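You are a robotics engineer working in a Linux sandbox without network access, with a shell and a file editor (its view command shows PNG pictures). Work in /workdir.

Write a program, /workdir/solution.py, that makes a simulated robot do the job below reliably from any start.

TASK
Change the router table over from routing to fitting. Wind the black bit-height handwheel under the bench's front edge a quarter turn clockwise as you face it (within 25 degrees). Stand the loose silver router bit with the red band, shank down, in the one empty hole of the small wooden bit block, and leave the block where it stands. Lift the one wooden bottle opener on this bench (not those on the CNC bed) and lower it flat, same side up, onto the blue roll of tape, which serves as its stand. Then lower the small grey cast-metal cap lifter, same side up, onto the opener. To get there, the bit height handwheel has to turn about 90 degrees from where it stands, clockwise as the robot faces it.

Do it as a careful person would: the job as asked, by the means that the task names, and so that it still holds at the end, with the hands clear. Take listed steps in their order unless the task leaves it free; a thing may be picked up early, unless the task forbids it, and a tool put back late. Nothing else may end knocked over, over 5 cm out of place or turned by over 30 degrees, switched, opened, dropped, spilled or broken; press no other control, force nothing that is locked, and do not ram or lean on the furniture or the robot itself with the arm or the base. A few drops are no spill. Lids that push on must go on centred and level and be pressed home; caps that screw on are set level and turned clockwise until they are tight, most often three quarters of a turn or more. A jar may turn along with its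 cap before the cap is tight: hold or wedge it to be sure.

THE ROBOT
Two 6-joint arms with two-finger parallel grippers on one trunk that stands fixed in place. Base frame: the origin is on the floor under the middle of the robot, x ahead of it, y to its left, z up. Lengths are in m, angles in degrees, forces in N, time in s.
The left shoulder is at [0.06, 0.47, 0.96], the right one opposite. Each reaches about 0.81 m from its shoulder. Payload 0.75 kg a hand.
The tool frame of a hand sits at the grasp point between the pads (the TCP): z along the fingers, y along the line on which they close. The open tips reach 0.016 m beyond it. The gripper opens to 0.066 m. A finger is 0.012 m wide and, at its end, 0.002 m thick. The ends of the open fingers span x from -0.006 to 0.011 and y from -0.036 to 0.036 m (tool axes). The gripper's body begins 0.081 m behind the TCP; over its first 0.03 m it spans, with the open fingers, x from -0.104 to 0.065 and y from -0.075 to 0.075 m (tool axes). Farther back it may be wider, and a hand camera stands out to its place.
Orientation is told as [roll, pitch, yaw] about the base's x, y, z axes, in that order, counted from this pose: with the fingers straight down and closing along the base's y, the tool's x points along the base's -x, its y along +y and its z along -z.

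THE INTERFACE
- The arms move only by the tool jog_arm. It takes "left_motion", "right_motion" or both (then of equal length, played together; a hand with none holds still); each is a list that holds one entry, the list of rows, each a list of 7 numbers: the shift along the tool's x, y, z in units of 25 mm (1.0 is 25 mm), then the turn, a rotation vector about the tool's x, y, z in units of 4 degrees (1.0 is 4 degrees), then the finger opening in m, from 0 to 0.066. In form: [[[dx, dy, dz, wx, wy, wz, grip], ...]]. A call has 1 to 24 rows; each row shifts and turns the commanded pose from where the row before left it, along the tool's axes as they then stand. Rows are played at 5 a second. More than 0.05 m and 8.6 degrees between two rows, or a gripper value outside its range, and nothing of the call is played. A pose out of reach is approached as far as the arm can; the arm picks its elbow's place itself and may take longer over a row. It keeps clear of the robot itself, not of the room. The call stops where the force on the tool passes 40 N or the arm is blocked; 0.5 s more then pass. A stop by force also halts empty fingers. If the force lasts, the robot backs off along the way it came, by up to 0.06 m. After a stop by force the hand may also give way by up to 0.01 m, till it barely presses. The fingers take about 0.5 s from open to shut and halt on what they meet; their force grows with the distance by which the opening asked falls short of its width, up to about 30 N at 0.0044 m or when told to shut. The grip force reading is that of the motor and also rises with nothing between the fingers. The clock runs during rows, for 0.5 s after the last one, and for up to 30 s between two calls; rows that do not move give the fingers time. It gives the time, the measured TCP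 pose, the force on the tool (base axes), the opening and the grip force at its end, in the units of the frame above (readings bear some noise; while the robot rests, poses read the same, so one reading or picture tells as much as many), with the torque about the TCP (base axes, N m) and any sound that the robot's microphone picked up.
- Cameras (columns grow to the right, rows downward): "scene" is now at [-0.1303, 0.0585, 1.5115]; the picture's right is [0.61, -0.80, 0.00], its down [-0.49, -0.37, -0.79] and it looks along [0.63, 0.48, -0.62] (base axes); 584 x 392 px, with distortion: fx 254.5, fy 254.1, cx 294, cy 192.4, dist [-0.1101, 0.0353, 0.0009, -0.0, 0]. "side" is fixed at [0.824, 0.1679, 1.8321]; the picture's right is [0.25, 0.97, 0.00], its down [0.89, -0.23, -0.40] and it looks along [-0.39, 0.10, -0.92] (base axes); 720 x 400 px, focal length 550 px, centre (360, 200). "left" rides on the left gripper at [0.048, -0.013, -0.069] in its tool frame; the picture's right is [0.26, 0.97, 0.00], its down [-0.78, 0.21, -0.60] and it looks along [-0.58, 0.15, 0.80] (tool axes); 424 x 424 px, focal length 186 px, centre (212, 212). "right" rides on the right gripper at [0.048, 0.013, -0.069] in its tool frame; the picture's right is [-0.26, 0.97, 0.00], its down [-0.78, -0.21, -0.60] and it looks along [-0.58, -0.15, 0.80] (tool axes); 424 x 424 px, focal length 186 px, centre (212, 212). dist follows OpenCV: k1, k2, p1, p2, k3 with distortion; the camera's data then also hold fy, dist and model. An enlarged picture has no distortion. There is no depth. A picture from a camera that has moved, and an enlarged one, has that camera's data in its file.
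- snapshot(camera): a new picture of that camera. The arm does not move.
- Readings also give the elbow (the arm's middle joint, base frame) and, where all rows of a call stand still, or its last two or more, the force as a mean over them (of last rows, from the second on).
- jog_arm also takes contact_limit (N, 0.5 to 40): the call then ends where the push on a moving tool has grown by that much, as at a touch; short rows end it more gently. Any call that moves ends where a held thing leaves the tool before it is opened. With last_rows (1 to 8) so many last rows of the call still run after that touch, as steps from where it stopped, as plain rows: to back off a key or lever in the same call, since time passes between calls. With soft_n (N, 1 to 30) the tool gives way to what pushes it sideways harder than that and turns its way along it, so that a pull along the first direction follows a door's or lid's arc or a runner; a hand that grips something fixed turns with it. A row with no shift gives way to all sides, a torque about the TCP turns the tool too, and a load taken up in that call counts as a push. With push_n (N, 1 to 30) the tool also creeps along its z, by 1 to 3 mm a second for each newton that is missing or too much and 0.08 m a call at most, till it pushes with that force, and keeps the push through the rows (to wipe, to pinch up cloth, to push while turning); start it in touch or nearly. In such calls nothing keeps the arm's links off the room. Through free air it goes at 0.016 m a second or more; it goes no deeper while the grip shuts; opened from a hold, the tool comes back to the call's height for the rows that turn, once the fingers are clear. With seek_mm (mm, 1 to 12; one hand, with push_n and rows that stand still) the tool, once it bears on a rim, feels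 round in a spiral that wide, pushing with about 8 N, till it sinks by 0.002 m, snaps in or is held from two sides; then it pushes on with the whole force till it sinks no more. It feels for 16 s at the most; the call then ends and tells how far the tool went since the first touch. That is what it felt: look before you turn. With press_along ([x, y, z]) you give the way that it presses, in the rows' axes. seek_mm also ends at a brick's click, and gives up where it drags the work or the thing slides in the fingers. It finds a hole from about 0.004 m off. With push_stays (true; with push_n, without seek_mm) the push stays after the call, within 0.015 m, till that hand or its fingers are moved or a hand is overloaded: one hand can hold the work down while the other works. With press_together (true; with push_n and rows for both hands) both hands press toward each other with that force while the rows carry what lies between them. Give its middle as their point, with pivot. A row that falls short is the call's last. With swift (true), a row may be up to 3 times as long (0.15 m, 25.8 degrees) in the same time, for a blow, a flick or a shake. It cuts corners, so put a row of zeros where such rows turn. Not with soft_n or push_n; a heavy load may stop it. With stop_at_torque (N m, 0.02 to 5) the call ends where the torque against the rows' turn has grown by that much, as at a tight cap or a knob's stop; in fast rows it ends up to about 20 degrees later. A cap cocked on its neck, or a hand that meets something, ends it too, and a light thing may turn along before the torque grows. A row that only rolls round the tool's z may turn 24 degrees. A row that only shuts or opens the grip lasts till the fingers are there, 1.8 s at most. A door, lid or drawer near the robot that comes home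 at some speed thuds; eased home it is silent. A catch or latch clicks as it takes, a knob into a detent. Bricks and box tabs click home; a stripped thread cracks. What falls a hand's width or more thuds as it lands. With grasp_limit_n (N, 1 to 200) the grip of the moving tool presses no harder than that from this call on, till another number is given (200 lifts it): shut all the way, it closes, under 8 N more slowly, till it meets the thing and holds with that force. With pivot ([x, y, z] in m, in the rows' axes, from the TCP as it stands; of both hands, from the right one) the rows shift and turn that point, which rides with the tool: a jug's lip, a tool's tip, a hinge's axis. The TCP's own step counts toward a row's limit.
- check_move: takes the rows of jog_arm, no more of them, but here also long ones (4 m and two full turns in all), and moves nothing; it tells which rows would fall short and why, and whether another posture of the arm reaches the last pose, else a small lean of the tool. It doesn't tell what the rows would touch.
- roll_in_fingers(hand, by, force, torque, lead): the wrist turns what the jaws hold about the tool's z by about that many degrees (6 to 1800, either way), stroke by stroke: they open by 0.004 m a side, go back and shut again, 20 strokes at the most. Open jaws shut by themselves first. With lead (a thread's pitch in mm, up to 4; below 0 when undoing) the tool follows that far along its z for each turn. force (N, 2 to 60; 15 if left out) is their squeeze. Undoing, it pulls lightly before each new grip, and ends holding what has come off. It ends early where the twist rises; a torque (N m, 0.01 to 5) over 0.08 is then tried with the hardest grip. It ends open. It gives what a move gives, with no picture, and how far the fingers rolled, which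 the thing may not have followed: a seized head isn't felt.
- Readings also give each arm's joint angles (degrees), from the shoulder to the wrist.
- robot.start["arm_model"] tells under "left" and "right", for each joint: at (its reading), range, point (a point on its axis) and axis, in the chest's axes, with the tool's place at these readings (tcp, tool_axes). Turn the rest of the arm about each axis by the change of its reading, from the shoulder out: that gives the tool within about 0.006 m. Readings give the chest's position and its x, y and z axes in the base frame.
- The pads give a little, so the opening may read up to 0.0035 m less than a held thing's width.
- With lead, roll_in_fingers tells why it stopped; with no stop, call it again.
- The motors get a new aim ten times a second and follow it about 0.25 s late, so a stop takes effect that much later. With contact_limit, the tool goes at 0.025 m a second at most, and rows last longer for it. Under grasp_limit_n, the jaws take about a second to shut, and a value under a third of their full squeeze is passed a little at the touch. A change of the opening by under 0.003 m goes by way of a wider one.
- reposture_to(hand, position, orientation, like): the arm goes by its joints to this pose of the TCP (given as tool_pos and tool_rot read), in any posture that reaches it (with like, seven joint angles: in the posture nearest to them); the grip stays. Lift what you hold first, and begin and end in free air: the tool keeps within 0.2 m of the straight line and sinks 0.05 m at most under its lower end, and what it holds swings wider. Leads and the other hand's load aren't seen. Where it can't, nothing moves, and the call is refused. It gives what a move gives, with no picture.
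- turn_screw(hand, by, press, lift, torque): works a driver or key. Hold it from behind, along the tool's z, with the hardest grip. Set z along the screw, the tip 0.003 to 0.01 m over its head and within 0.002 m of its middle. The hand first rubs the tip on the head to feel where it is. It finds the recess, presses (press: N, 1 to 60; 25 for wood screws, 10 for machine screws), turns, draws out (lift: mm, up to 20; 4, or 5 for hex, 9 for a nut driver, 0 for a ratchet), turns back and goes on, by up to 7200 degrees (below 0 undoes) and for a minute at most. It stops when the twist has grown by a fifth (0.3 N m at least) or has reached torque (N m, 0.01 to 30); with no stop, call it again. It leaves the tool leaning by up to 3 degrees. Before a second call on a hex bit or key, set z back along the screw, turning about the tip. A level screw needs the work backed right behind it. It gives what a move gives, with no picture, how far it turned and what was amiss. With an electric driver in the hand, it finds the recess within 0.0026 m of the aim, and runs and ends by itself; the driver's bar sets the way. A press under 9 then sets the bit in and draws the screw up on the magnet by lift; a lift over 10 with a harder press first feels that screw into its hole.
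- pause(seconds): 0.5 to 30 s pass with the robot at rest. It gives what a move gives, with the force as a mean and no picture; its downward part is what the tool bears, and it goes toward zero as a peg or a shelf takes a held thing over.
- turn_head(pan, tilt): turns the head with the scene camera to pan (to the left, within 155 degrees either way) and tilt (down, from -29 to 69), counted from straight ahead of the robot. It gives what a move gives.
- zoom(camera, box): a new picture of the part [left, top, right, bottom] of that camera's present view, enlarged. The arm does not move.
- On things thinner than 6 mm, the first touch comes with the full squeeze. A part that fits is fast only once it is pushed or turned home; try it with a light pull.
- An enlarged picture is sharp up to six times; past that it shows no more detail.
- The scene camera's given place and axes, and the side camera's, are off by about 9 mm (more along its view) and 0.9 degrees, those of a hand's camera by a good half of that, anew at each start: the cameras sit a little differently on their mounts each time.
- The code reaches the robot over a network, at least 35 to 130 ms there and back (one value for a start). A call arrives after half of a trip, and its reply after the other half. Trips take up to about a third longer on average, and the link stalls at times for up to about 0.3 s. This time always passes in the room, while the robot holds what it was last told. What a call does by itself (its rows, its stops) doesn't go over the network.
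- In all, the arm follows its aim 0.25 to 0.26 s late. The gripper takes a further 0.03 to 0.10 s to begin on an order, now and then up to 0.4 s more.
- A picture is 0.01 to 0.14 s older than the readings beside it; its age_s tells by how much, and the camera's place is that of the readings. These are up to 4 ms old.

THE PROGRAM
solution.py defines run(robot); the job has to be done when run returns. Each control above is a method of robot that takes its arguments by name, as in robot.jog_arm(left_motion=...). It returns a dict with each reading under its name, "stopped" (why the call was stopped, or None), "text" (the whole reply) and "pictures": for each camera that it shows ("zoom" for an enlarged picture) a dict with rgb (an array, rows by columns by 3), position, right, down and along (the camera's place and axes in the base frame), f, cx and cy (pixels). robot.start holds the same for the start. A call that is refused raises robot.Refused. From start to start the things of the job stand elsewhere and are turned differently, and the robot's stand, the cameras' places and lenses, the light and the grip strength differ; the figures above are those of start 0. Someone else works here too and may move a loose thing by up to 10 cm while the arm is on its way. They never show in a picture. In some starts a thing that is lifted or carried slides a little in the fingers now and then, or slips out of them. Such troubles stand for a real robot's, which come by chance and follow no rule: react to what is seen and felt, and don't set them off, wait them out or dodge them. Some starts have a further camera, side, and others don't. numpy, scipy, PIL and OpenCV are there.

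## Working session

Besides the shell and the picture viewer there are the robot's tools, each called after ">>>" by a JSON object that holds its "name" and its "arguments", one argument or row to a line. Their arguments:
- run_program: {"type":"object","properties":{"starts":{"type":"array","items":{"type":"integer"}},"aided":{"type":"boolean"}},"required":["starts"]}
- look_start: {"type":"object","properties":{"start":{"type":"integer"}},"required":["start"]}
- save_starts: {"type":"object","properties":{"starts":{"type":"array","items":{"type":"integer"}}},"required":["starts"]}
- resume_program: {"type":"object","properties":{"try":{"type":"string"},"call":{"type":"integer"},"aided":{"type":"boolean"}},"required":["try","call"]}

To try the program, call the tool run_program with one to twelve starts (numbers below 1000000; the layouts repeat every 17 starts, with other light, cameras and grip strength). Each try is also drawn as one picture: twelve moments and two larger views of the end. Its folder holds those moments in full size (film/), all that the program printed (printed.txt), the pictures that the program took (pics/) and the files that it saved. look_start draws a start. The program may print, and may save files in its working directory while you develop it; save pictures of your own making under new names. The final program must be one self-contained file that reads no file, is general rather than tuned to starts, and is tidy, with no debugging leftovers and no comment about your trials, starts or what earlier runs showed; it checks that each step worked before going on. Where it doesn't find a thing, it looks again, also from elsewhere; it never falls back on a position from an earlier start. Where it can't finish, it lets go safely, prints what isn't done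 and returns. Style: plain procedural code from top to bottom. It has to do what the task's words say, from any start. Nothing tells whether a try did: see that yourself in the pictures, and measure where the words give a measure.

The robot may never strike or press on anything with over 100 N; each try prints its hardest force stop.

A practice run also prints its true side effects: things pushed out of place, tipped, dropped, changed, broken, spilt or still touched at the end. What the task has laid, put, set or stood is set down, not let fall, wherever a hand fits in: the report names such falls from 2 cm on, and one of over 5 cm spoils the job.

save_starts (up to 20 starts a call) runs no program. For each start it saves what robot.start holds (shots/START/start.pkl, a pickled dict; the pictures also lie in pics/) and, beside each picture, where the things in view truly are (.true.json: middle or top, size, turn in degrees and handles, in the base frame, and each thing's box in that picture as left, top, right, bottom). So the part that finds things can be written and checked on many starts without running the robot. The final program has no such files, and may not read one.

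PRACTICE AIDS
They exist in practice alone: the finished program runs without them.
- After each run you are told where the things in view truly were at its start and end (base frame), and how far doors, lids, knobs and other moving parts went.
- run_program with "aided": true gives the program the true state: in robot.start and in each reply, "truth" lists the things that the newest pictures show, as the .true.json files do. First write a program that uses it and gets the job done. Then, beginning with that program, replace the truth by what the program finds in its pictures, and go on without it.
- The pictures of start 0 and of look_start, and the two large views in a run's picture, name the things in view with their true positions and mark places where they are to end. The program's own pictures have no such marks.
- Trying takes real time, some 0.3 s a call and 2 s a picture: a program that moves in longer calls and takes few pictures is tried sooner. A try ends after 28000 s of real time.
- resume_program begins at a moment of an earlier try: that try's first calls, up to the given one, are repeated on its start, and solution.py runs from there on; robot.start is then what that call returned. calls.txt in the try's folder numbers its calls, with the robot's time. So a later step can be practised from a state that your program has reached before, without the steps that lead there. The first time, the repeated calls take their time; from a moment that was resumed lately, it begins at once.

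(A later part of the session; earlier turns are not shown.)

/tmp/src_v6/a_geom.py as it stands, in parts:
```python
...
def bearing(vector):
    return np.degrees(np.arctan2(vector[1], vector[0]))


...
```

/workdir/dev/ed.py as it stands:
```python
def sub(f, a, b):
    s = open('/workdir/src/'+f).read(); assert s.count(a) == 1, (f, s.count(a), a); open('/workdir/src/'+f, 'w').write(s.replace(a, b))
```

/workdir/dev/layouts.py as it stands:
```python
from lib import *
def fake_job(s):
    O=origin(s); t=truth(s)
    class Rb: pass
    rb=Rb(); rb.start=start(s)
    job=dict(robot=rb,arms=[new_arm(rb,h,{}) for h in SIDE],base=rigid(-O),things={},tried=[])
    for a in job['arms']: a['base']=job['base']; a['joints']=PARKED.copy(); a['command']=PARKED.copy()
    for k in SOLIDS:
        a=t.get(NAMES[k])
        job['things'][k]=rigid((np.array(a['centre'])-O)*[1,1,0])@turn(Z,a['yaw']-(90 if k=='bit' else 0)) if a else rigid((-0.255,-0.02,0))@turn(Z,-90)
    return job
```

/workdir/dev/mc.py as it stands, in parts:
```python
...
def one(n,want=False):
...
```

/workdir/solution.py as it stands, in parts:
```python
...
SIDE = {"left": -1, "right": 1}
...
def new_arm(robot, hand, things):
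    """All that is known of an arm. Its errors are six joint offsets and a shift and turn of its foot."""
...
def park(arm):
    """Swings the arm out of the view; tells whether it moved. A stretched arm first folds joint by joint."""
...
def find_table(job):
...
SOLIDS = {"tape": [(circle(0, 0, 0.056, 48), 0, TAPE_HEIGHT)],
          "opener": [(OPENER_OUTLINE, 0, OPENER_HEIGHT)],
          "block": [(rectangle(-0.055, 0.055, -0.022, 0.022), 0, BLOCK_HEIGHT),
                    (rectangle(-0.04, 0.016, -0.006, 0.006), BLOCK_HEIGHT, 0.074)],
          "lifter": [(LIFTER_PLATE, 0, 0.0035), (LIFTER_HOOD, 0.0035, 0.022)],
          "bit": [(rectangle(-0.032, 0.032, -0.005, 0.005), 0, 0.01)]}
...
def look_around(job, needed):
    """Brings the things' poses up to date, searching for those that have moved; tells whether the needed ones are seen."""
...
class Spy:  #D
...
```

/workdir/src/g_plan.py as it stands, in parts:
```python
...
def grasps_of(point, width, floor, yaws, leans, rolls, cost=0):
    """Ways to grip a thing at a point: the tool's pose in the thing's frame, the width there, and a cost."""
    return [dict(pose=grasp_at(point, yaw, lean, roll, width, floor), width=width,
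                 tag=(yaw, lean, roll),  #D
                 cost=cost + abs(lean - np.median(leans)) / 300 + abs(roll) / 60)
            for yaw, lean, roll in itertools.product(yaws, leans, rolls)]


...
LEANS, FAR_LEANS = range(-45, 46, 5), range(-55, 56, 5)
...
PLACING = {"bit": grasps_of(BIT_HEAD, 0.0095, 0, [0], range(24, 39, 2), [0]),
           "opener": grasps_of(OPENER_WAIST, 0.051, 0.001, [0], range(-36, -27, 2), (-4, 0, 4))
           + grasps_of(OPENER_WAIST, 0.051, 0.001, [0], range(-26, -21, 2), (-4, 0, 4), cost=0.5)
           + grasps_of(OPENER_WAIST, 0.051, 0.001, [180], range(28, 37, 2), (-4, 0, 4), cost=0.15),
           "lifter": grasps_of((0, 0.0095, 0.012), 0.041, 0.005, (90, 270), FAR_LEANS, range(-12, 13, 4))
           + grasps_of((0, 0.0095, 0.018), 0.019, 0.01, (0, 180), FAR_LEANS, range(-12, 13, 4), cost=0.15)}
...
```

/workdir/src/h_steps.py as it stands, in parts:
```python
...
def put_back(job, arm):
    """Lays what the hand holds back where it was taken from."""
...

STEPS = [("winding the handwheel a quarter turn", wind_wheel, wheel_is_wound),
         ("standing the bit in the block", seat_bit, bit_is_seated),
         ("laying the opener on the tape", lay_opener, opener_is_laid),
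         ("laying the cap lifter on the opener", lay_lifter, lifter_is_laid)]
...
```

```bash
cd /workdir; cat > dev/mc2.py <<'E'
from mc import *
import mc, lib
base=list(PLACING['lifter'])
V_={'roll':grasps_of((0, 0.0095, 0.018), 0.019, 0.01, (0, 180), FAR_LEANS, (-24,-18,18,24), cost=0.3),
 'skew15':grasps_of((0, 0.0095, 0.018), 0.024, 0.01, (-15,15,165,195), FAR_LEANS, range(-12,13,6), cost=0.5),
 'skew30':grasps_of((0, 0.0095, 0.018), 0.03, 0.01, (-15,15,165,195,-30,30,150,210), FAR_LEANS, range(-12,13,6), cost=0.5),
 'skewL':grasps_of((0, 0.0095, 0.012), 0.046, 0.005, (75,105,255,285), FAR_LEANS, range(-12,13,6), cost=0.5)}
PLACING['lifter']+=sum([V_[k] for k in sys.argv[1].split(',')],[])
for n in (171,350,352,460,531,539,588,647,65,658):
    j=one(n,True); p=j['things']['lifter']
    print(p[:2,3].round(3),round(bearing(p[:2,0])),one(n).split('|',2)[2],flush=True)
E
for k in roll skew15 skew30 skewL; do echo $k; OMP_NUM_THREADS=1 python3 dev/mc2.py $k; done
```

```text
roll
[-0.172  0.025] -30  li! -0.7 l(0,-50,-24) (-0.18 0.27 -29) [0.73 0.2  0.8 ]
[-0.153  0.116] -174  li! -0.6 l(180,-55,-24) (-0.18 0.36 -164) [0.28 0.44 1.  ]
[-0.149  0.095] -3  li! -0.6 l(0,-55,-18) (-0.18 0.27 17) [0.22 0.58 0.43]
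[-0.115  0.105] -30  FAIL lifter
[-0.148  0.044] 175  li! -0.4 l(0,40,24) (-0.16 0.24 155)
[-0.141  0.13 ] -3  FAIL lifter
[-0.111  0.159] -174  li! -1.1 l(180,-55,-24) (-0.18 0.36 -174) [-0.22  0.44  1.  ]
[-0.148  0.023] -30  li! -0.7 l(0,-55,-24) (-0.18 0.27 -40) [0.23 0.24 0.82]
[-0.116  0.138] 69  FAIL lifter
[-0.116  0.101] -3  FAIL lifter
skew15
[-0.172  0.025] -30  li! -0.3 l(-15,-55,-12) (-0.18 0.27 -29)
[-0.153  0.116] -174  li! -0.4 l(165,-55,-12) (-0.18 0.36 -154)
[-0.149  0.095] -3  li! -1.1 l(-15,-55,0) (-0.18 0.27 7) [-0.34  0.19  0.37]
[-0.115  0.105] -30  FAIL lifter
[-0.148  0.044] 175  li! -0.8 l(165,-45,-12) (-0.16 0.24 175) [0.43 0.1  1.  ]
[-0.141  0.13 ] -3  FAIL lifter
[-0.111  0.159] -174  li! -1.0 l(165,-55,-12) (-0.18 0.36 166) [-0.03  0.74  1.  ]
[-0.148  0.023] -30  FAIL lifter
[-0.116  0.138] 69  FAIL lifter
[-0.116  0.101] -3  FAIL lifter
skew30
[-0.172  0.025] -30  li! -0.2 l(-30,-55,12) (-0.18 0.27 -29)
[-0.153  0.116] -174  li! -0.2 l(150,-55,0) (-0.18 0.36 166)
[-0.149  0.095] -3  li! -0.3 l(-30,-55,12) (-0.18 0.27 -23)
[-0.115  0.105] -30  FAIL lifter
[-0.148  0.044] 175  li! -0.7 l(165,-45,-12) (-0.16 0.24 175) [0.46 0.17 1.  ]
[-0.141  0.13 ] -3  FAIL lifter
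[-0.111  0.159] -174  li! -0.4 l(150,-55,-12) (-0.18 0.36 176)
[-0.148  0.023] -30  FAIL lifter
[-0.116  0.138] 69  li! -1.2 l(210,-30,12) (-0.18 0.27 69) [-0.4  -0.07  1.  ]
[-0.116  0.101] -3  FAIL lifter
skewL
[-0.172  0.025] -30  FAIL lifter
[-0.153  0.116] -174  li! -0.8 l(105,-55,12) (-0.18 0.36 -174) [0.04 0.52 0.09]
[-0.149  0.095] -3  FAIL lifter
[-0.115  0.105] -30  FAIL lifter
[-0.148  0.044] 175  FAIL lifter
[-0.141  0.13 ] -3  FAIL lifter
[-0.111  0.159] -174  FAIL lifter
[-0.148  0.023] -30  FAIL lifter
[-0.116  0.138] 69  li! -1.5 l(105,40,-12) (-0.18 0.27 69) [ 0.75 -0.68  0.09]
[-0.116  0.101] -3  FAIL lifter
```

```bash
cd /workdir/dev; python3 - <<'E'
from ed import sub
s=open('/workdir/src/h_steps.py').read()
a=s.index('STEPS = [(')
s=s[:a]+'''STEPS = {"winding the handwheel a quarter turn": (wind_wheel, wheel_is_wound),
         "standing the bit in the block": (seat_bit, bit_is_seated),
         "laying the opener on the tape": (lay_opener, opener_is_laid),
         "laying the cap lifter on the opener": (lay_lifter, lifter_is_laid)}


def carry_out(job, attempt, is_done):
    for _ in range(4):
        attempt(job)
        if is_done(job):
            return True
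    return False


def work(job):
    """Takes the steps in order as long as each is seen to have worked, and then looks them all over once more."""
    for arm in job["arms"]:
        park(arm)
    if not find_table(job):
        return
    look_around(job, list(SOLIDS))
    for step, (attempt, is_done) in STEPS.items():
        if not carry_out(job, attempt, is_done):
            break
        job["undone"].remove(step)
    job["undone"] = [step for step, (_, is_done) in STEPS.items() if not is_done(job)]


def run(robot):
    robot = Spy(robot)  #D
    job = dict(robot=robot, things={}, tried=[], undone=list(STEPS))
    job["arms"] = [new_arm(robot, hand, job["things"]) for hand in SIDE]
    try:
        work(job)
    except robot.Refused as refusal:
        print("The robot refused a call:", refusal)
    for arm in job["arms"]:
        try:
            put_back(job, arm)
            park(arm)
        except robot.Refused as refusal:
            print("The", arm["hand"], "hand could not be cleared away:", refusal)
    print("Not seen done: " + "; ".join(job["undone"]) if job["undone"] else "The job is done.")
'''
open('/workdir/src/h_steps.py','w').write(s)
E
cd ..; ./build.sh final; awk 'length>120{print FILENAME": "FNR": "length}' solution.py | wc -l; awk 'length>120{print FNR": "$0}' solution.py; python3 - <<'E'
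import ast,re
s=open('/workdir/solution.py').read(); t=ast.parse(s)
names=[]
for n in t.body:
    if isinstance(n,ast.FunctionDef): names.append(n.name)
    elif isinstance(n,ast.Assign): names+=[x.id for tg in n.targets for x in ast.walk(tg) if isinstance(x,ast.Name)]
print([n for n in names if len(re.findall(r'\b%s\b'%n,s))<2])
for n in t.body:
    if isinstance(n,ast.FunctionDef):
        loads={x.id for x in ast.walk(n) if isinstance(x,ast.Name) and isinstance(x.ctx,ast.Load)}
        st={x.id for x in ast.walk(n) if isinstance(x,ast.Name) and isinstance(x.ctx,ast.Store)}|{a.arg for a in n.args.args}
        if st-loads-{'_'}: print(n.name,st-loads-{'_'})
E
grep -n "options" solution.py; ./build.sh
```

```text
1597 solution.py
5
307:     pose = rigid(picture["position"], rotation_of(np.column_stack([picture[key] for key in ("right", "down", "along")])))
756:         plate = np.vstack(parts + [ring_edges(circle(x, -0.021, 0.0025, 8), foot, EITHER, spacing) for x in (-0.02, 0.02)])
879:         np.add.at(pattern, tuple(np.rint(edges[:, :2] / cell + radius).astype(int).T), np.c_[normals.real, normals.imag])
949:     """Brings the things' poses up to date, searching for those that have moved; tells whether the needed ones are seen."""
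1085: # The way to shift each thing on the bench first, if it cannot well be placed from where it lies: where to, and how held.
[]
plan_winding {'merit'}
166:def play(arm, commands, **options):
176:        reading = arm["robot"].jog_arm(**{hand + "_motion": [rows]}, **options)
238:def set_grip(arm, opening, **options):
240:    play(arm, [arm["command"]] * 3, **options)
1658 solution.py
```

>>> {"name": "run_program", "arguments": {
  "starts": [2000,2001,2002,2003,50000,50001,50002,50003,777777,777778,777779,777780]
}}

```text
start 2000: the program ran to its end; ended at 307 s after 240 calls; force stops 0; side effects: none; picture: runs/029_start2000/film.png
truly, at the start (base frame, m): bit height handwheel middle [0.525, -0.01, 0.749], turned to -0.0 degrees (shut 0.0, open 360.0); straight bit middle [0.622, 0.293, 0.834], turned 90.0 degrees; fourth bit hole top [0.67, 0.174, 0.838], turned 0.0 degrees; rounded bottle opener middle [0.564, 0.569, 0.839], turned 89.0 degrees; masking tape middle [0.737, 0.564, 0.842], turned 10.0 degrees; cast cap lifter middle [0.645, 0.365, 0.841], turned -160.0 degrees; end mill middle [0.67, 0.246, 0.871], turned 0.0 degrees; v-groove bit middle [0.67, 0.222, 0.869], turned 0.0 degrees; ball-nose bit middle [0.67, 0.198, 0.871], turned 0.0 degrees
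truly, at the end (base frame, m): bit height handwheel middle [0.525, -0.014, 0.744], turned to 99.6 degrees (shut 0.0, open 360.0); straight bit middle [0.67, 0.175, 0.87], turned 36.0 degrees; fourth bit hole top [0.67, 0.174, 0.838], turned 0.0 degrees; rounded bottle opener middle [0.738, 0.564, 0.864], turned 39.0 degrees; masking tape middle [0.737, 0.564, 0.842], turned 10.0 degrees; cast cap lifter middle [0.739, 0.562, 0.885], turned -159.0 degrees
truly, parts that move: bit height handwheel turns from 0 (shut) to 360 (open) degrees: -0 at the start, -0 to 99.6 on the way, 99.6 at the end; outfeed featherboard knob turns from 0 (shut) to 180 (open) degrees: 0 at the start, 0 to 0 on the way, 0 at the end; outfeed featherboard slides from 0 (shut) to 22 (open) mm: 0 at the start, 0 to 0 on the way, 0 at the end; infeed featherboard knob turns from 0 (shut) to 180 (open) degrees: 0 at the start, 0 to 0 on the way, 0 at the end; router fence slides from 0 (shut) to 113 (open) mm: 0 at the start, 0 to 0 on the way, 0 at the end; infeed featherboard slides from 0 (shut) to 22 (open) mm: 0 at the start, 0 to 0 on the way, 0 at the end; round-over bit turns from 0 (shut) to 360 (open) degrees: 0 at the start, 0 to 0 on the way, 0 at the end; guide bearing turns from 0 (shut) to 360 (open) degrees: 0 at the start, 0 to 0 on the way, 0 at the end
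The job is done.

start 2001: the program ran to its end; ended at 339 s after 251 calls; force stops 0; side effects: none; picture: runs/029_start2001/film.png
truly, at the start (base frame, m): bit height handwheel middle [0.425, -0.31, 0.749], turned to -0.0 degrees (shut 0.0, open 360.0); straight bit middle [0.522, -0.007, 0.834], turned 90.0 degrees; fourth bit hole top [0.57, -0.126, 0.838], turned 0.0 degrees; rounded bottle opener middle [0.5, 0.26, 0.839], turned -90.0 degrees; masking tape middle [0.641, 0.195, 0.842], turned -90.0 degrees; cast cap lifter middle [0.613, 0.052, 0.841], turned -3.0 degrees; v-groove bit middle [0.57, -0.078, 0.869], turned 0.0 degrees; ball-nose bit middle [0.57, -0.102, 0.871], turned 0.0 degrees; end mill middle [0.57, -0.054, 0.871], turned 0.0 degrees; bit block middle [0.57, -0.09, 0.845], turned -90.0 degrees
truly, at the end (base frame, m): bit height handwheel middle [0.425, -0.314, 0.745], turned to 91.2 degrees (shut 0.0, open 360.0); straight bit middle [0.567, -0.126, 0.87], turned 86.0 degrees; fourth bit hole top [0.567, -0.126, 0.838], turned -2.0 degrees; rounded bottle opener middle [0.642, 0.193, 0.864], turned -20.0 degrees; masking tape middle [0.641, 0.195, 0.842], turned -90.0 degrees; cast cap lifter middle [0.642, 0.194, 0.885], turned 6.0 degrees
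truly, parts that move: bit height handwheel turns from 0 (shut) to 360 (open) degrees: -0 at the start, -0 to 91.2 on the way, 91.2 at the end; infeed featherboard knob turns from 0 (shut) to 180 (open) degrees: 0 at the start, 0 to 0 on the way, 0 at the end; round-over bit turns from 0 (shut) to 360 (open) degrees: 0 at the start, 0 to 0 on the way, 0 at the end; infeed featherboard slides from 0 (shut) to 22 (open) mm: 0 at the start, 0 to 0 on the way, 0 at the end; router switch turns from 0 (shut) to 30 (open) degrees: -0 at the start, -0 to -0 on the way, -0 at the end; sander switch slides from 0 (shut) to 14 (open) mm: 0 at the start, 0 to 0 on the way, 0 at the end; router fence slides from 0 (shut) to 113 (open) mm: 0 at the start, 0 to 0 on the way, 0 at the end; outfeed featherboard knob turns from 0 (shut) to 180 (open) degrees: 0 at the start, 0 to 0 on the way, 0 at the end
The job is done.

start 2002: the program ran to its end; ended at 1288 s after 1054 calls; force stops 0; side effects: tape was pushed out of place; picture: runs/029_start2002/film.png
truly, at the start (base frame, m): bit height handwheel middle [0.325, -0.51, 0.749], turned to -0.0 degrees (shut 0.0, open 360.0); straight bit middle [0.422, -0.207, 0.834], turned 90.0 degrees; fourth bit hole top [0.47, -0.326, 0.838], turned 0.0 degrees; rounded bottle opener middle [0.425, 0.187, 0.839], turned 179.0 degrees; masking tape middle [0.541, -0.005, 0.842], turned -90.0 degrees; cast cap lifter middle [0.516, -0.146, 0.841], turned -171.0 degrees; v-groove bit middle [0.47, -0.278, 0.869], turned 0.0 degrees; ball-nose bit middle [0.47, -0.302, 0.871], turned 0.0 degrees; end mill middle [0.47, -0.254, 0.871], turned 0.0 degrees; bit block middle [0.47, -0.29, 0.845], turned -90.0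 degrees; round-over bit middle [0.725, -0.27, 0.826], turned to 0.0 degrees (shut 0.0, open 360.0)
truly, at the end (base frame, m): bit height handwheel middle [0.325, -0.514, 0.745], turned to 94.7 degrees (shut 0.0, open 360.0); straight bit middle [0.472, -0.327, 0.87], turned 68.0 degrees; fourth bit hole top [0.473, -0.327, 0.838], turned 1.0 degrees; rounded bottle opener middle [0.605, -0.059, 0.864], turned -32.0 degrees; masking tape middle [0.605, -0.059, 0.842], turned -129.0 degrees; cast cap lifter middle [0.61, -0.153, 0.841], turned 177.0 degrees
truly, parts that move: bit height handwheel turns from 0 (shut) to 360 (open) degrees: -0 at the start, -0 to 94.7 on the way, 94.7 at the end; round-over bit turns from 0 (shut) to 360 (open) degrees: 0 at the start, 0 to 0 on the way, 0 at the end; outfeed featherboard knob turns from 0 (shut) to 180 (open) degrees: 0 at the start, 0 to 0 on the way, 0 at the end; outfeed featherboard slides from 0 (shut) to 22 (open) mm: 0 at the start, 0 to 0 on the way, 0 at the end; guide bearing turns from 0 (shut) to 360 (open) degrees: 0 at the start, 0 to 0 on the way, 0 at the end; infeed featherboard knob turns from 0 (shut) to 180 (open) degrees: 0 at the start, 0 to 0 on the way, 0 at the end; infeed featherboard slides from 0 (shut) to 22 (open) mm: 0 at the start, 0 to 0 on the way, 0 at the end; router switch turns from 0 (shut) to 30 (open) degrees: -0 at the start, -0 to -0 on the way, -0 at the end
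Not seen done: laying the cap lifter on the opener

start 2003: the program ran to its end; ended at 305 s after 238 calls; force stops 0; side effects: none; picture: runs/029_start2003/film.png
truly, at the start (base frame, m): bit height handwheel middle [0.375, -0.26, 0.749], turned to -0.0 degrees (shut 0.0, open 360.0); straight bit middle [0.472, 0.043, 0.834], turned 90.0 degrees; fourth bit hole top [0.52, -0.076, 0.838], turned 0.0 degrees; rounded bottle opener middle [0.442, 0.338, 0.839], turned -89.0 degrees; masking tape middle [0.591, 0.245, 0.842], turned -90.0 degrees; cast cap lifter middle [0.586, 0.096, 0.841], turned 69.0 degrees; v-groove bit middle [0.52, -0.028, 0.869], turned 0.0 degrees; ball-nose bit middle [0.52, -0.052, 0.871], turned 0.0 degrees; end mill middle [0.52, -0.004, 0.871], turned 0.0 degrees; bit block middle [0.52, -0.04, 0.845], turned -90.0 degrees
truly, at the end (base frame, m): bit height handwheel middle [0.375, -0.264, 0.745], turned to 92.2 degrees (shut 0.0, open 360.0); straight bit middle [0.521, -0.076, 0.87], turned 97.0 degrees; fourth bit hole top [0.52, -0.076, 0.838], turned 0.0 degrees; rounded bottle opener middle [0.593, 0.246, 0.864], turned 0.0 degrees; masking tape middle [0.591, 0.245, 0.842], turned -90.0 degrees; cast cap lifter middle [0.593, 0.246, 0.885], turned 70.0 degrees
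truly, parts that move: bit height handwheel turns from 0 (shut) to 360 (open) degrees: -0 at the start, -0 to 92.2 on the way, 92.2 at the end; infeed featherboard knob turns from 0 (shut) to 180 (open) degrees: 0 at the start, 0 to 0 on the way, 0 at the end; infeed featherboard slides from 0 (shut) to 22 (open) mm: 0 at the start, 0 to 0 on the way, 0 at the end; round-over bit turns from 0 (shut) to 360 (open) degrees: 0 at the start, 0 to 0 on the way, 0 at the end; router switch turns from 0 (shut) to 30 (open) degrees: -0 at the start, -0 to -0 on the way, -0 at the end; sander switch slides from 0 (shut) to 14 (open) mm: 0 at the start, 0 to 0 on the way, 0 at the end; outfeed featherboard knob turns from 0 (shut) to 180 (open) degrees: 0 at the start, 0 to 0 on the way, 0 at the end; outfeed featherboard slides from 0 (shut) to 22 (open) mm: 0 at the start, 0 to 0 on the way, 0 at the end
The job is done.

start 50000: the program ran to its end; ended at 323 s after 242 calls; force stops 0; side effects: none; picture: runs/029_start50000/film.png
truly, at the start (base frame, m): bit height handwheel middle [0.325, -0.31, 0.749], turned to -0.0 degrees (shut 0.0, open 360.0); straight bit middle [0.422, -0.007, 0.834], turned 90.0 degrees; fourth bit hole top [0.47, -0.126, 0.838], turned 0.0 degrees; rounded bottle opener middle [0.4, 0.26, 0.839], turned -90.0 degrees; masking tape middle [0.56, 0.295, 0.842], turned 101.0 degrees; cast cap lifter middle [0.472, 0.062, 0.841], turned -110.0 degrees; v-groove bit middle [0.47, -0.078, 0.869], turned 0.0 degrees; ball-nose bit middle [0.47, -0.102, 0.871], turned 0.0 degrees; end mill middle [0.47, -0.054, 0.871], turned 0.0 degrees; bit block middle [0.47, -0.09, 0.845], turned -90.0 degrees; round-over bit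 middle [0.725, -0.07, 0.826], turned to 0.0 degrees (shut 0.0, open 360.0)
truly, at the end (base frame, m): bit height handwheel middle [0.325, -0.314, 0.745], turned to 89.9 degrees (shut 0.0, open 360.0); straight bit middle [0.469, -0.126, 0.87], turned 91.0 degrees; fourth bit hole top [0.468, -0.126, 0.838], turned -1.0 degrees; rounded bottle opener middle [0.561, 0.294, 0.864], turned -87.0 degrees; masking tape middle [0.56, 0.295, 0.842], turned 101.0 degrees; cast cap lifter middle [0.561, 0.294, 0.885], turned -108.0 degrees
truly, parts that move: bit height handwheel turns from 0 (shut) to 360 (open) degrees: -0 at the start, -0 to 89.9 on the way, 89.9 at the end; round-over bit turns from 0 (shut) to 360 (open) degrees: 0 at the start, 0 to 0 on the way, 0 at the end; infeed featherboard knob turns from 0 (shut) to 180 (open) degrees: 0 at the start, 0 to 0 on the way, 0 at the end; infeed featherboard slides from 0 (shut) to 22 (open) mm: 0 at the start, 0 to 0 on the way, 0 at the end; router switch turns from 0 (shut) to 30 (open) degrees: -0 at the start, -0 to -0 on the way, -0 at the end; sander switch slides from 0 (shut) to 14 (open) mm: 0 at the start, 0 to 0 on the way, 0 at the end; router fence slides from 0 (shut) to 113 (open) mm: 0 at the start, 0 to 0 on the way, 0 at the end; outfeed featherboard knob turns from 0 (shut) to 180 (open) degrees: 0 at the start, 0 to 0 on the way, 0 at the end
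The job is done.

start 50001: the program ran to its end; ended at 335 s after 253 calls; force stops 0; side effects: none; picture: runs/029_start50001/film.png
truly, at the start (base frame, m): bit height handwheel middle [0.425, -0.21, 0.749], turned to -0.0 degrees (shut 0.0, open 360.0); straight bit middle [0.522, 0.093, 0.834], turned 90.0 degrees; fourth bit hole top [0.57, -0.026, 0.838], turned 0.0 degrees; rounded bottle opener middle [0.5, 0.36, 0.839], turned -90.0 degrees; masking tape middle [0.661, 0.271, 0.842], turned -92.0 degrees; cast cap lifter middle [0.628, 0.157, 0.841], turned 175.0 degrees; ball-nose bit middle [0.57, -0.002, 0.871], turned 0.0 degrees; v-groove bit middle [0.57, 0.022, 0.869], turned 0.0 degrees; bit block middle [0.57, 0.01, 0.845], turned -90.0 degrees; end mill middle [0.57, 0.046, 0.871], turned 0.0 degrees
truly, at the end (base frame, m): bit height handwheel middle [0.425, -0.214, 0.745], turned to 86.8 degrees (shut 0.0, open 360.0); straight bit middle [0.57, -0.027, 0.87], turned 104.0 degrees; fourth bit hole top [0.57, -0.026, 0.838], turned 0.0 degrees; rounded bottle opener middle [0.661, 0.27, 0.864], turned 10.0 degrees; masking tape middle [0.661, 0.271, 0.842], turned -93.0 degrees; cast cap lifter middle [0.663, 0.269, 0.885], turned -167.0 degrees
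truly, parts that move: bit height handwheel turns from 0 (shut) to 360 (open) degrees: -0 at the start, -0 to 86.8 on the way, 86.8 at the end; router switch turns from 0 (shut) to 30 (open) degrees: -0 at the start, -0 to -0 on the way, -0 at the end; infeed featherboard knob turns from 0 (shut) to 180 (open) degrees: 0 at the start, 0 to 0 on the way, 0 at the end; infeed featherboard slides from 0 (shut) to 22 (open) mm: 0 at the start, 0 to 0 on the way, 0 at the end; sander switch slides from 0 (shut) to 14 (open) mm: 0 at the start, 0 to 0 on the way, 0 at the end; round-over bit turns from 0 (shut) to 360 (open) degrees: 0 at the start, 0 to 0 on the way, 0 at the end; infeed fence knob turns from 0 (shut) to 180 (open) degrees: 0 at the start, 0 to 0 on the way, 0 at the end; sander pad turns from 0 (shut) to 360 (open) degrees: -0 at the start, -0 to -0 on the way, -0 at the end
The job is done.

start 50002: the program ran to its end; ended at 422 s after 319 calls; force stops 0; side effects: none; picture: runs/029_start50002/film.png
truly, at the start (base frame, m): bit height handwheel middle [0.325, -0.31, 0.749], turned to -0.0 degrees (shut 0.0, open 360.0); straight bit middle [0.422, -0.007, 0.834], turned 90.0 degrees; fourth bit hole top [0.47, -0.126, 0.838], turned 0.0 degrees; rounded bottle opener middle [0.381, 0.306, 0.839], turned -90.0 degrees; masking tape middle [0.558, 0.22, 0.842], turned 171.0 degrees; cast cap lifter middle [0.376, 0.059, 0.841], turned 176.0 degrees; v-groove bit middle [0.47, -0.078, 0.869], turned 0.0 degrees; ball-nose bit middle [0.47, -0.102, 0.871], turned 0.0 degrees; end mill middle [0.47, -0.054, 0.871], turned 0.0 degrees; bit block middle [0.47, -0.09, 0.845], turned -90.0 degrees; guide bearing middle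 [0.725, -0.07, 0.84], turned to 0.0 degrees (shut 0.0, open 360.0); round-over bit middle [0.725, -0.07, 0.826], turned to 0.0 degrees (shut 0.0, open 360.0)
truly, at the end (base frame, m): bit height handwheel middle [0.325, -0.314, 0.745], turned to 91.4 degrees (shut 0.0, open 360.0); straight bit middle [0.468, -0.127, 0.87], turned 98.0 degrees; fourth bit hole top [0.468, -0.126, 0.838], turned -1.0 degrees; rounded bottle opener middle [0.557, 0.219, 0.864], turned -89.0 degrees; masking tape middle [0.558, 0.22, 0.842], turned 171.0 degrees; cast cap lifter middle [0.557, 0.218, 0.885], turned 155.0 degrees
truly, parts that move: bit height handwheel turns from 0 (shut) to 360 (open) degrees: -0 at the start, -0 to 91.4 on the way, 91.4 at the end; guide bearing turns from 0 (shut) to 360 (open) degrees: 0 at the start, 0 to 0 on the way, 0 at the end; round-over bit turns from 0 (shut) to 360 (open) degrees: 0 at the start, 0 to 0 on the way, 0 at the end; infeed featherboard knob turns from 0 (shut) to 180 (open) degrees: 0 at the start, 0 to 0 on the way, 0 at the end; infeed featherboard slides from 0 (shut) to 22 (open) mm: 0 at the start, 0 to 0 on the way, 0 at the end; router switch turns from 0 (shut) to 30 (open) degrees: -0 at the start, -0 to -0 on the way, -0 at the end; sander switch slides from 0 (shut) to 14 (open) mm: 0 at the start, 0 to 0 on the way, 0 at the end; router fence slides from 0 (shut) to 113 (open) mm: 0 at the start, 0 to 0 on the way, 0 at the end
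The job is done.

start 50003: the program ran to its end; ended at 327 s after 255 calls; force stops 0; side effects: none; picture: runs/029_start50003/film.png
truly, at the start (base frame, m): bit height handwheel middle [0.325, -0.21, 0.749], turned to -0.0 degrees (shut 0.0, open 360.0); straight bit middle [0.422, 0.093, 0.834], turned 90.0 degrees; fourth bit hole top [0.47, -0.026, 0.838], turned 0.0 degrees; rounded bottle opener middle [0.4, 0.36, 0.839], turned -90.0 degrees; masking tape middle [0.541, 0.295, 0.842], turned -90.0 degrees; cast cap lifter middle [0.541, 0.154, 0.841], turned 29.0 degrees; v-groove bit middle [0.47, 0.022, 0.869], turned 0.0 degrees; ball-nose bit middle [0.47, -0.002, 0.871], turned 0.0 degrees; end mill middle [0.47, 0.046, 0.871], turned 0.0 degrees; bit block middle [0.47, 0.01, 0.845], turned -90.0 degrees
truly, at the end (base frame, m): bit height handwheel middle [0.325, -0.214, 0.745], turned to 93.7 degrees (shut 0.0, open 360.0); straight bit middle [0.469, -0.029, 0.87], turned 107.0 degrees; fourth bit hole top [0.469, -0.028, 0.838], turned 0.0 degrees; rounded bottle opener middle [0.543, 0.294, 0.864], turned 0.0 degrees; masking tape middle [0.542, 0.295, 0.842], turned -90.0 degrees; cast cap lifter middle [0.543, 0.293, 0.885], turned 29.0 degrees
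truly, parts that move: bit height handwheel turns from 0 (shut) to 360 (open) degrees: -0 at the start, -0 to 93.7 on the way, 93.7 at the end; infeed featherboard knob turns from 0 (shut) to 180 (open) degrees: 0 at the start, 0 to 0 on the way, 0 at the end; router switch turns from 0 (shut) to 30 (open) degrees: -0 at the start, -0 to -0 on the way, -0 at the end; infeed featherboard slides from 0 (shut) to 22 (open) mm: 0 at the start, 0 to 0 on the way, 0 at the end; round-over bit turns from 0 (shut) to 360 (open) degrees: 0 at the start, 0 to 0 on the way, 0 at the end; sander switch slides from 0 (shut) to 14 (open) mm: 0 at the start, 0 to 0 on the way, 0 at the end; outfeed featherboard knob turns from 0 (shut) to 180 (open) degrees: 0 at the start, 0 to 0 on the way, 0 at the end; outfeed featherboard slides from 0 (shut) to 22 (open) mm: 0 at the start, 0 to 0 on the way, 0 at the end
The job is done.

start 777777: the program ran to its end; ended at 369 s after 289 calls; force stops 0; side effects: none; picture: runs/029_start777777/film.png
truly, at the start (base frame, m): bit height handwheel middle [0.425, -0.31, 0.749], turned to -0.0 degrees (shut 0.0, open 360.0); straight bit middle [0.522, -0.007, 0.834], turned 90.0 degrees; fourth bit hole top [0.57, -0.126, 0.838], turned 0.0 degrees; rounded bottle opener middle [0.47, 0.268, 0.839], turned 93.0 degrees; masking tape middle [0.649, 0.288, 0.842], turned 53.0 degrees; cast cap lifter middle [0.614, 0.09, 0.841], turned -174.0 degrees; v-groove bit middle [0.57, -0.078, 0.869], turned 0.0 degrees; ball-nose bit middle [0.57, -0.102, 0.871], turned 0.0 degrees; end mill middle [0.57, -0.054, 0.871], turned 0.0 degrees; bit block middle [0.57, -0.09, 0.845], turned -90.0 degrees
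truly, at the end (base frame, m): bit height handwheel middle [0.425, -0.314, 0.745], turned to 89.1 degrees (shut 0.0, open 360.0); straight bit middle [0.57, -0.126, 0.87], turned 81.0 degrees; fourth bit hole top [0.569, -0.126, 0.838], turned 0.0 degrees; rounded bottle opener middle [0.648, 0.288, 0.864], turned 43.0 degrees; masking tape middle [0.649, 0.288, 0.842], turned 53.0 degrees; cast cap lifter middle [0.649, 0.288, 0.885], turned -163.0 degrees
truly, parts that move: bit height handwheel turns from 0 (shut) to 360 (open) degrees: -0 at the start, -0 to 89.1 on the way, 89.1 at the end; infeed featherboard knob turns from 0 (shut) to 180 (open) degrees: 0 at the start, 0 to 0 on the way, 0 at the end; guide bearing turns from 0 (shut) to 360 (open) degrees: 0 at the start, 0 to 0 on the way, 0 at the end; round-over bit turns from 0 (shut) to 360 (open) degrees: 0 at the start, 0 to 0 on the way, 0 at the end; infeed featherboard slides from 0 (shut) to 22 (open) mm: 0 at the start, 0 to 0 on the way, 0 at the end; router switch turns from 0 (shut) to 30 (open) degrees: -0 at the start, -0 to -0 on the way, -0 at the end; sander switch slides from 0 (shut) to 14 (open) mm: 0 at the start, 0 to 0 on the way, 0 at the end; router fence slides from 0 (shut) to 113 (open) mm: 0 at the start, 0 to 0 on the way, 0 at the end
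The job is done.

start 777778: the program ran to its end; ended at 281 s after 218 calls; force stops 0; side effects: none; picture: runs/029_start777778/film.png
truly, at the start (base frame, m): bit height handwheel middle [0.525, -0.01, 0.749], turned to -0.0 degrees (shut 0.0, open 360.0); straight bit middle [0.622, 0.292, 0.834], turned 90.0 degrees; fourth bit hole top [0.67, 0.174, 0.838], turned 0.0 degrees; rounded bottle opener middle [0.564, 0.569, 0.839], turned 89.0 degrees; masking tape middle [0.737, 0.564, 0.842], turned 10.0 degrees; cast cap lifter middle [0.645, 0.365, 0.841], turned -160.0 degrees; end mill middle [0.67, 0.246, 0.871], turned 0.0 degrees; ball-nose bit middle [0.67, 0.198, 0.871], turned 0.0 degrees; v-groove bit middle [0.67, 0.222, 0.869], turned 0.0 degrees
truly, at the end (base frame, m): bit height handwheel middle [0.525, -0.014, 0.745], turned to 92.8 degrees (shut 0.0, open 360.0); straight bit middle [0.669, 0.174, 0.87], turned 32.0 degrees; fourth bit hole top [0.669, 0.174, 0.838], turned -1.0 degrees; rounded bottle opener middle [0.736, 0.563, 0.864], turned 39.0 degrees; masking tape middle [0.738, 0.563, 0.842], turned 9.0 degrees; cast cap lifter middle [0.737, 0.563, 0.885], turned -159.0 degrees
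truly, parts that move: bit height handwheel turns from 0 (shut) to 360 (open) degrees: -0 at the start, -0 to 92.8 on the way, 92.8 at the end; outfeed featherboard knob turns from 0 (shut) to 180 (open) degrees: 0 at the start, 0 to 0 on the way, 0 at the end; round-over bit turns from 0 (shut) to 360 (open) degrees: 0 at the start, 0 to 0 on the way, 0 at the end; outfeed featherboard slides from 0 (shut) to 22 (open) mm: 0 at the start, 0 to 0 on the way, 0 at the end; infeed featherboard knob turns from 0 (shut) to 180 (open) degrees: 0 at the start, 0 to 0 on the way, 0 at the end; router fence slides from 0 (shut) to 113 (open) mm: 0 at the start, 0 to 0 on the way, 0 at the end; infeed featherboard slides from 0 (shut) to 22 (open) mm: 0 at the start, 0 to 0 on the way, 0 at the end; guide bearing turns from 0 (shut) to 360 (open) degrees: 0 at the start, 0 to 0 on the way, 0 at the end
The job is done.

start 777779: the program ran to its end; ended at 313 s after 247 calls; force stops 0; side effects: none; picture: runs/029_start777779/film.png
truly, at the start (base frame, m): bit height handwheel middle [0.425, -0.31, 0.749], turned to -0.0 degrees (shut 0.0, open 360.0); straight bit middle [0.522, -0.007, 0.834], turned 90.0 degrees; fourth bit hole top [0.57, -0.126, 0.838], turned 0.0 degrees; rounded bottle opener middle [0.5, 0.26, 0.839], turned -90.0 degrees; masking tape middle [0.641, 0.195, 0.842], turned -90.0 degrees; cast cap lifter middle [0.613, 0.052, 0.841], turned -3.0 degrees; ball-nose bit middle [0.57, -0.102, 0.871], turned 0.0 degrees; v-groove bit middle [0.57, -0.078, 0.869], turned 0.0 degrees; end mill middle [0.57, -0.054, 0.871], turned 0.0 degrees; bit block middle [0.57, -0.09, 0.845], turned -90.0 degrees
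truly, at the end (base frame, m): bit height handwheel middle [0.425, -0.314, 0.745], turned to 89.9 degrees (shut 0.0, open 360.0); straight bit middle [0.568, -0.127, 0.87], turned 86.0 degrees; fourth bit hole top [0.568, -0.126, 0.838], turned -1.0 degrees; rounded bottle opener middle [0.641, 0.193, 0.864], turned -40.0 degrees; masking tape middle [0.641, 0.195, 0.842], turned -90.0 degrees; cast cap lifter middle [0.667, -0.011, 0.841], turned -7.0 degrees
truly, parts that move: bit height handwheel turns from 0 (shut) to 360 (open) degrees: -0 at the start, -0 to 89.9 on the way, 89.9 at the end; infeed featherboard knob turns from 0 (shut) to 180 (open) degrees: 0 at the start, 0 to 0 on the way, 0 at the end; guide bearing turns from 0 (shut) to 360 (open) degrees: 0 at the start, 0 to 0 on the way, 0 at the end; router switch turns from 0 (shut) to 30 (open) degrees: -0 at the start, -0 to -0 on the way, -0 at the end; infeed featherboard slides from 0 (shut) to 22 (open) mm: 0 at the start, 0 to 0 on the way, 0 at the end; round-over bit turns from 0 (shut) to 360 (open) degrees: 0 at the start, 0 to 0 on the way, 0 at the end; router fence slides from 0 (shut) to 113 (open) mm: 0 at the start, 0 to 0 on the way, 0 at the end; outfeed featherboard knob turns from 0 (shut) to 180 (open) degrees: 0 at the start, 0 to 0 on the way, 0 at the end
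Not seen done: laying the cap lifter on the opener

start 777780: the program ran to its end; ended at 144 s after 92 calls; force stops 0; side effects: none; picture: runs/029_start777780/film.png
truly, at the start (base frame, m): bit height handwheel middle [0.325, -0.51, 0.749], turned to -0.0 degrees (shut 0.0, open 360.0); straight bit middle [0.422, -0.207, 0.834], turned 90.0 degrees; fourth bit hole top [0.47, -0.326, 0.838], turned 0.0 degrees; rounded bottle opener middle [0.425, 0.187, 0.839], turned 179.0 degrees; masking tape middle [0.541, -0.005, 0.842], turned -90.0 degrees; cast cap lifter middle [0.516, -0.146, 0.841], turned -171.0 degrees; v-groove bit middle [0.47, -0.278, 0.869], turned 0.0 degrees; ball-nose bit middle [0.47, -0.302, 0.871], turned 0.0 degrees; end mill middle [0.47, -0.254, 0.871], turned 0.0 degrees; bit block middle [0.47, -0.29, 0.845], turned -90.0 degrees
truly, at the end (base frame, m): bit height handwheel middle [0.325, -0.51, 0.749], turned to -0.0 degrees (shut 0.0, open 360.0); straight bit middle [0.422, -0.207, 0.834], turned 90.0 degrees; fourth bit hole top [0.47, -0.326, 0.838], turned 0.0 degrees; rounded bottle opener middle [0.425, 0.187, 0.839], turned 179.0 degrees; masking tape middle [0.541, -0.005, 0.842], turned -90.0 degrees; cast cap lifter middle [0.516, -0.146, 0.841], turned -171.0 degrees
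truly, parts that move: bit height handwheel turns from 0 (shut) to 360 (open) degrees: -0 at the start, -0 to -0 on the way, -0 at the end; infeed featherboard knob turns from 0 (shut) to 180 (open) degrees: 0 at the start, 0 to 0 on the way, 0 at the end; round-over bit turns from 0 (shut) to 360 (open) degrees: 0 at the start, 0 to 0 on the way, 0 at the end; infeed featherboard slides from 0 (shut) to 22 (open) mm: 0 at the start, 0 to 0 on the way, 0 at the end; router switch turns from 0 (shut) to 30 (open) degrees: -0 at the start, -0 to -0 on the way, -0 at the end; router fence slides from 0 (shut) to 113 (open) mm: 0 at the start, 0 to 0 on the way, 0 at the end; guide bearing turns from 0 (shut) to 360 (open) degrees: 0 at the start, 0 to 0 on the way, 0 at the end
Not seen done: winding the handwheel a quarter turn; standing the bit in the block; laying the opener on the tape; laying the cap lifter on the opener
```

```bash
cd /workdir; grep -v "^.\{12\}  \(move\|match\|cand\|refine\|band\)" runs/029_start777780/log.txt | cut -c1-220 | head -60
```

```text
  11   17.6 head 0.9595 [ 0.0123 -0.0092 -0.0138  0.0075 -0.0076  0.0062]
  20   17.6 things {'tape': (-0.1842, 0.2646, 0.0, 0), 'opener': (-0.3002, 0.4566, 0.0, 179), 'block': (-0.2552, -0.0198, 0.0, -90), 'lifter': (-0.2084, 0.1242, 0.0, -171), 'bit': (-0.3035, 0.0626, 0.0, 4)} missing []
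  21   17.6 wheel 0 0.9841
  21   17.6 plan wheel -0.3216 (np.int64(1), array([  0,  -5, 195]))
  25   31.5   mounting right 0.8971 [ 0.0078  0.0063 -0.0047  0.0062  0.0015  0.0017]
  25   31.5   mounting right 0.8971 [ 0.0078  0.0063 -0.0047  0.0062  0.0015  0.0017]
  25   31.5 mount right 0.8971
  27   33.0   look right 138 0.9519 [-20.2387   6.777    0.8115] [ 1.6047 -0.2862 -2.9353]
  30   38.2   look right 247 0.8136 [1.1894 0.8425 0.3302] [-0.0332  0.0099 -0.0837]
  34   48.5   look right 83 1.0 [ 0.9036 -0.9146  1.1219] [ 0.019  -0.0764  0.1104]
  36   53.5 STOP [ -3.6222  -0.9127 151.4389  -1.7931  24.2028 159.188 ] 0.0183 head pan, tilt: [-13.4, 47.1]
  41   65.1 wheel 0 0.9604
  42   65.1 wheel 0 0.9798
  42   65.1 plan wheel -0.3216 (np.int64(1), array([  0,  -5, 195]))
  45   73.0   look right 83 1.0 [-0.1314  0.0472  0.0223] [ 0.0042  0.0139 -0.074 ]
  47   78.1 STOP [ -3.601    0.2213 151.2335  -1.8422  23.2733 159.1662] 0.0146 head pan, tilt: [-13.4, 47.1]
  52   89.8 wheel 0 0.9589
  53   89.8 wheel 0 0.972
  53   89.8 plan wheel -0.3216 (np.int64(1), array([  0,  -5, 195]))
  56   97.7   look right 83 1.0 [-0.276  -0.0362  0.1696] [-0.0147  0.0336  0.0166]
  58  102.8 STOP [ -3.5698  -0.2339 151.4171  -2.0224  23.4198 159.563 ] 0.0161 head pan, tilt: [-13.4, 47.1]
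  63  114.6 wheel 0 0.9761
  64  114.6 wheel 0 0.9757
  64  114.6 plan wheel -0.3216 (np.int64(1), array([  0,  -5, 195]))
  67  122.7   look right 83 1.0 [ 0.0944 -0.1193  0.1702] [-0.0385 -0.0275 -0.0153]
  70  129.5 STOP [ -3.6711  -1.4623 151.5252  -1.5619  25.0164 158.9098] 0.021 head pan, tilt: [-13.4, 47.1]
  75  141.5 wheel 0 0.976
  76  141.5 wheel 0 0.9773
  81  141.5 things {'tape': (-0.1841, 0.2647, 0.0, 0), 'opener': (-0.3003, 0.4566, 0.0, 179), 'block': (-0.2552, -0.0198, 0.0, -90), 'lifter': (-0.2084, 0.1242, 0.0, -171), 'bit': (-0.3035, 0.0627, 0.0, 4)} missing []
  87  141.5 things {'tape': (-0.1841, 0.2647, 0.0, 0), 'opener': (-0.3003, 0.4566, 0.0, 179), 'block': (-0.2552, -0.0198, 0.0, -90), 'lifter': (-0.2084, 0.1242, 0.0, -171), 'bit': (-0.3035, 0.0627, 0.0, 4)} missing []
  92  141.5 things {'tape': (-0.1841, 0.2647, 0.0, 0), 'opener': (-0.3003, 0.4566, 0.0, 179), 'block': (-0.2552, -0.0198, 0.0, -90), 'lifter': (-0.2084, 0.1242, 0.0, -171), 'bit': (-0.3035, 0.0627, 0.0, 5)} missing []
```

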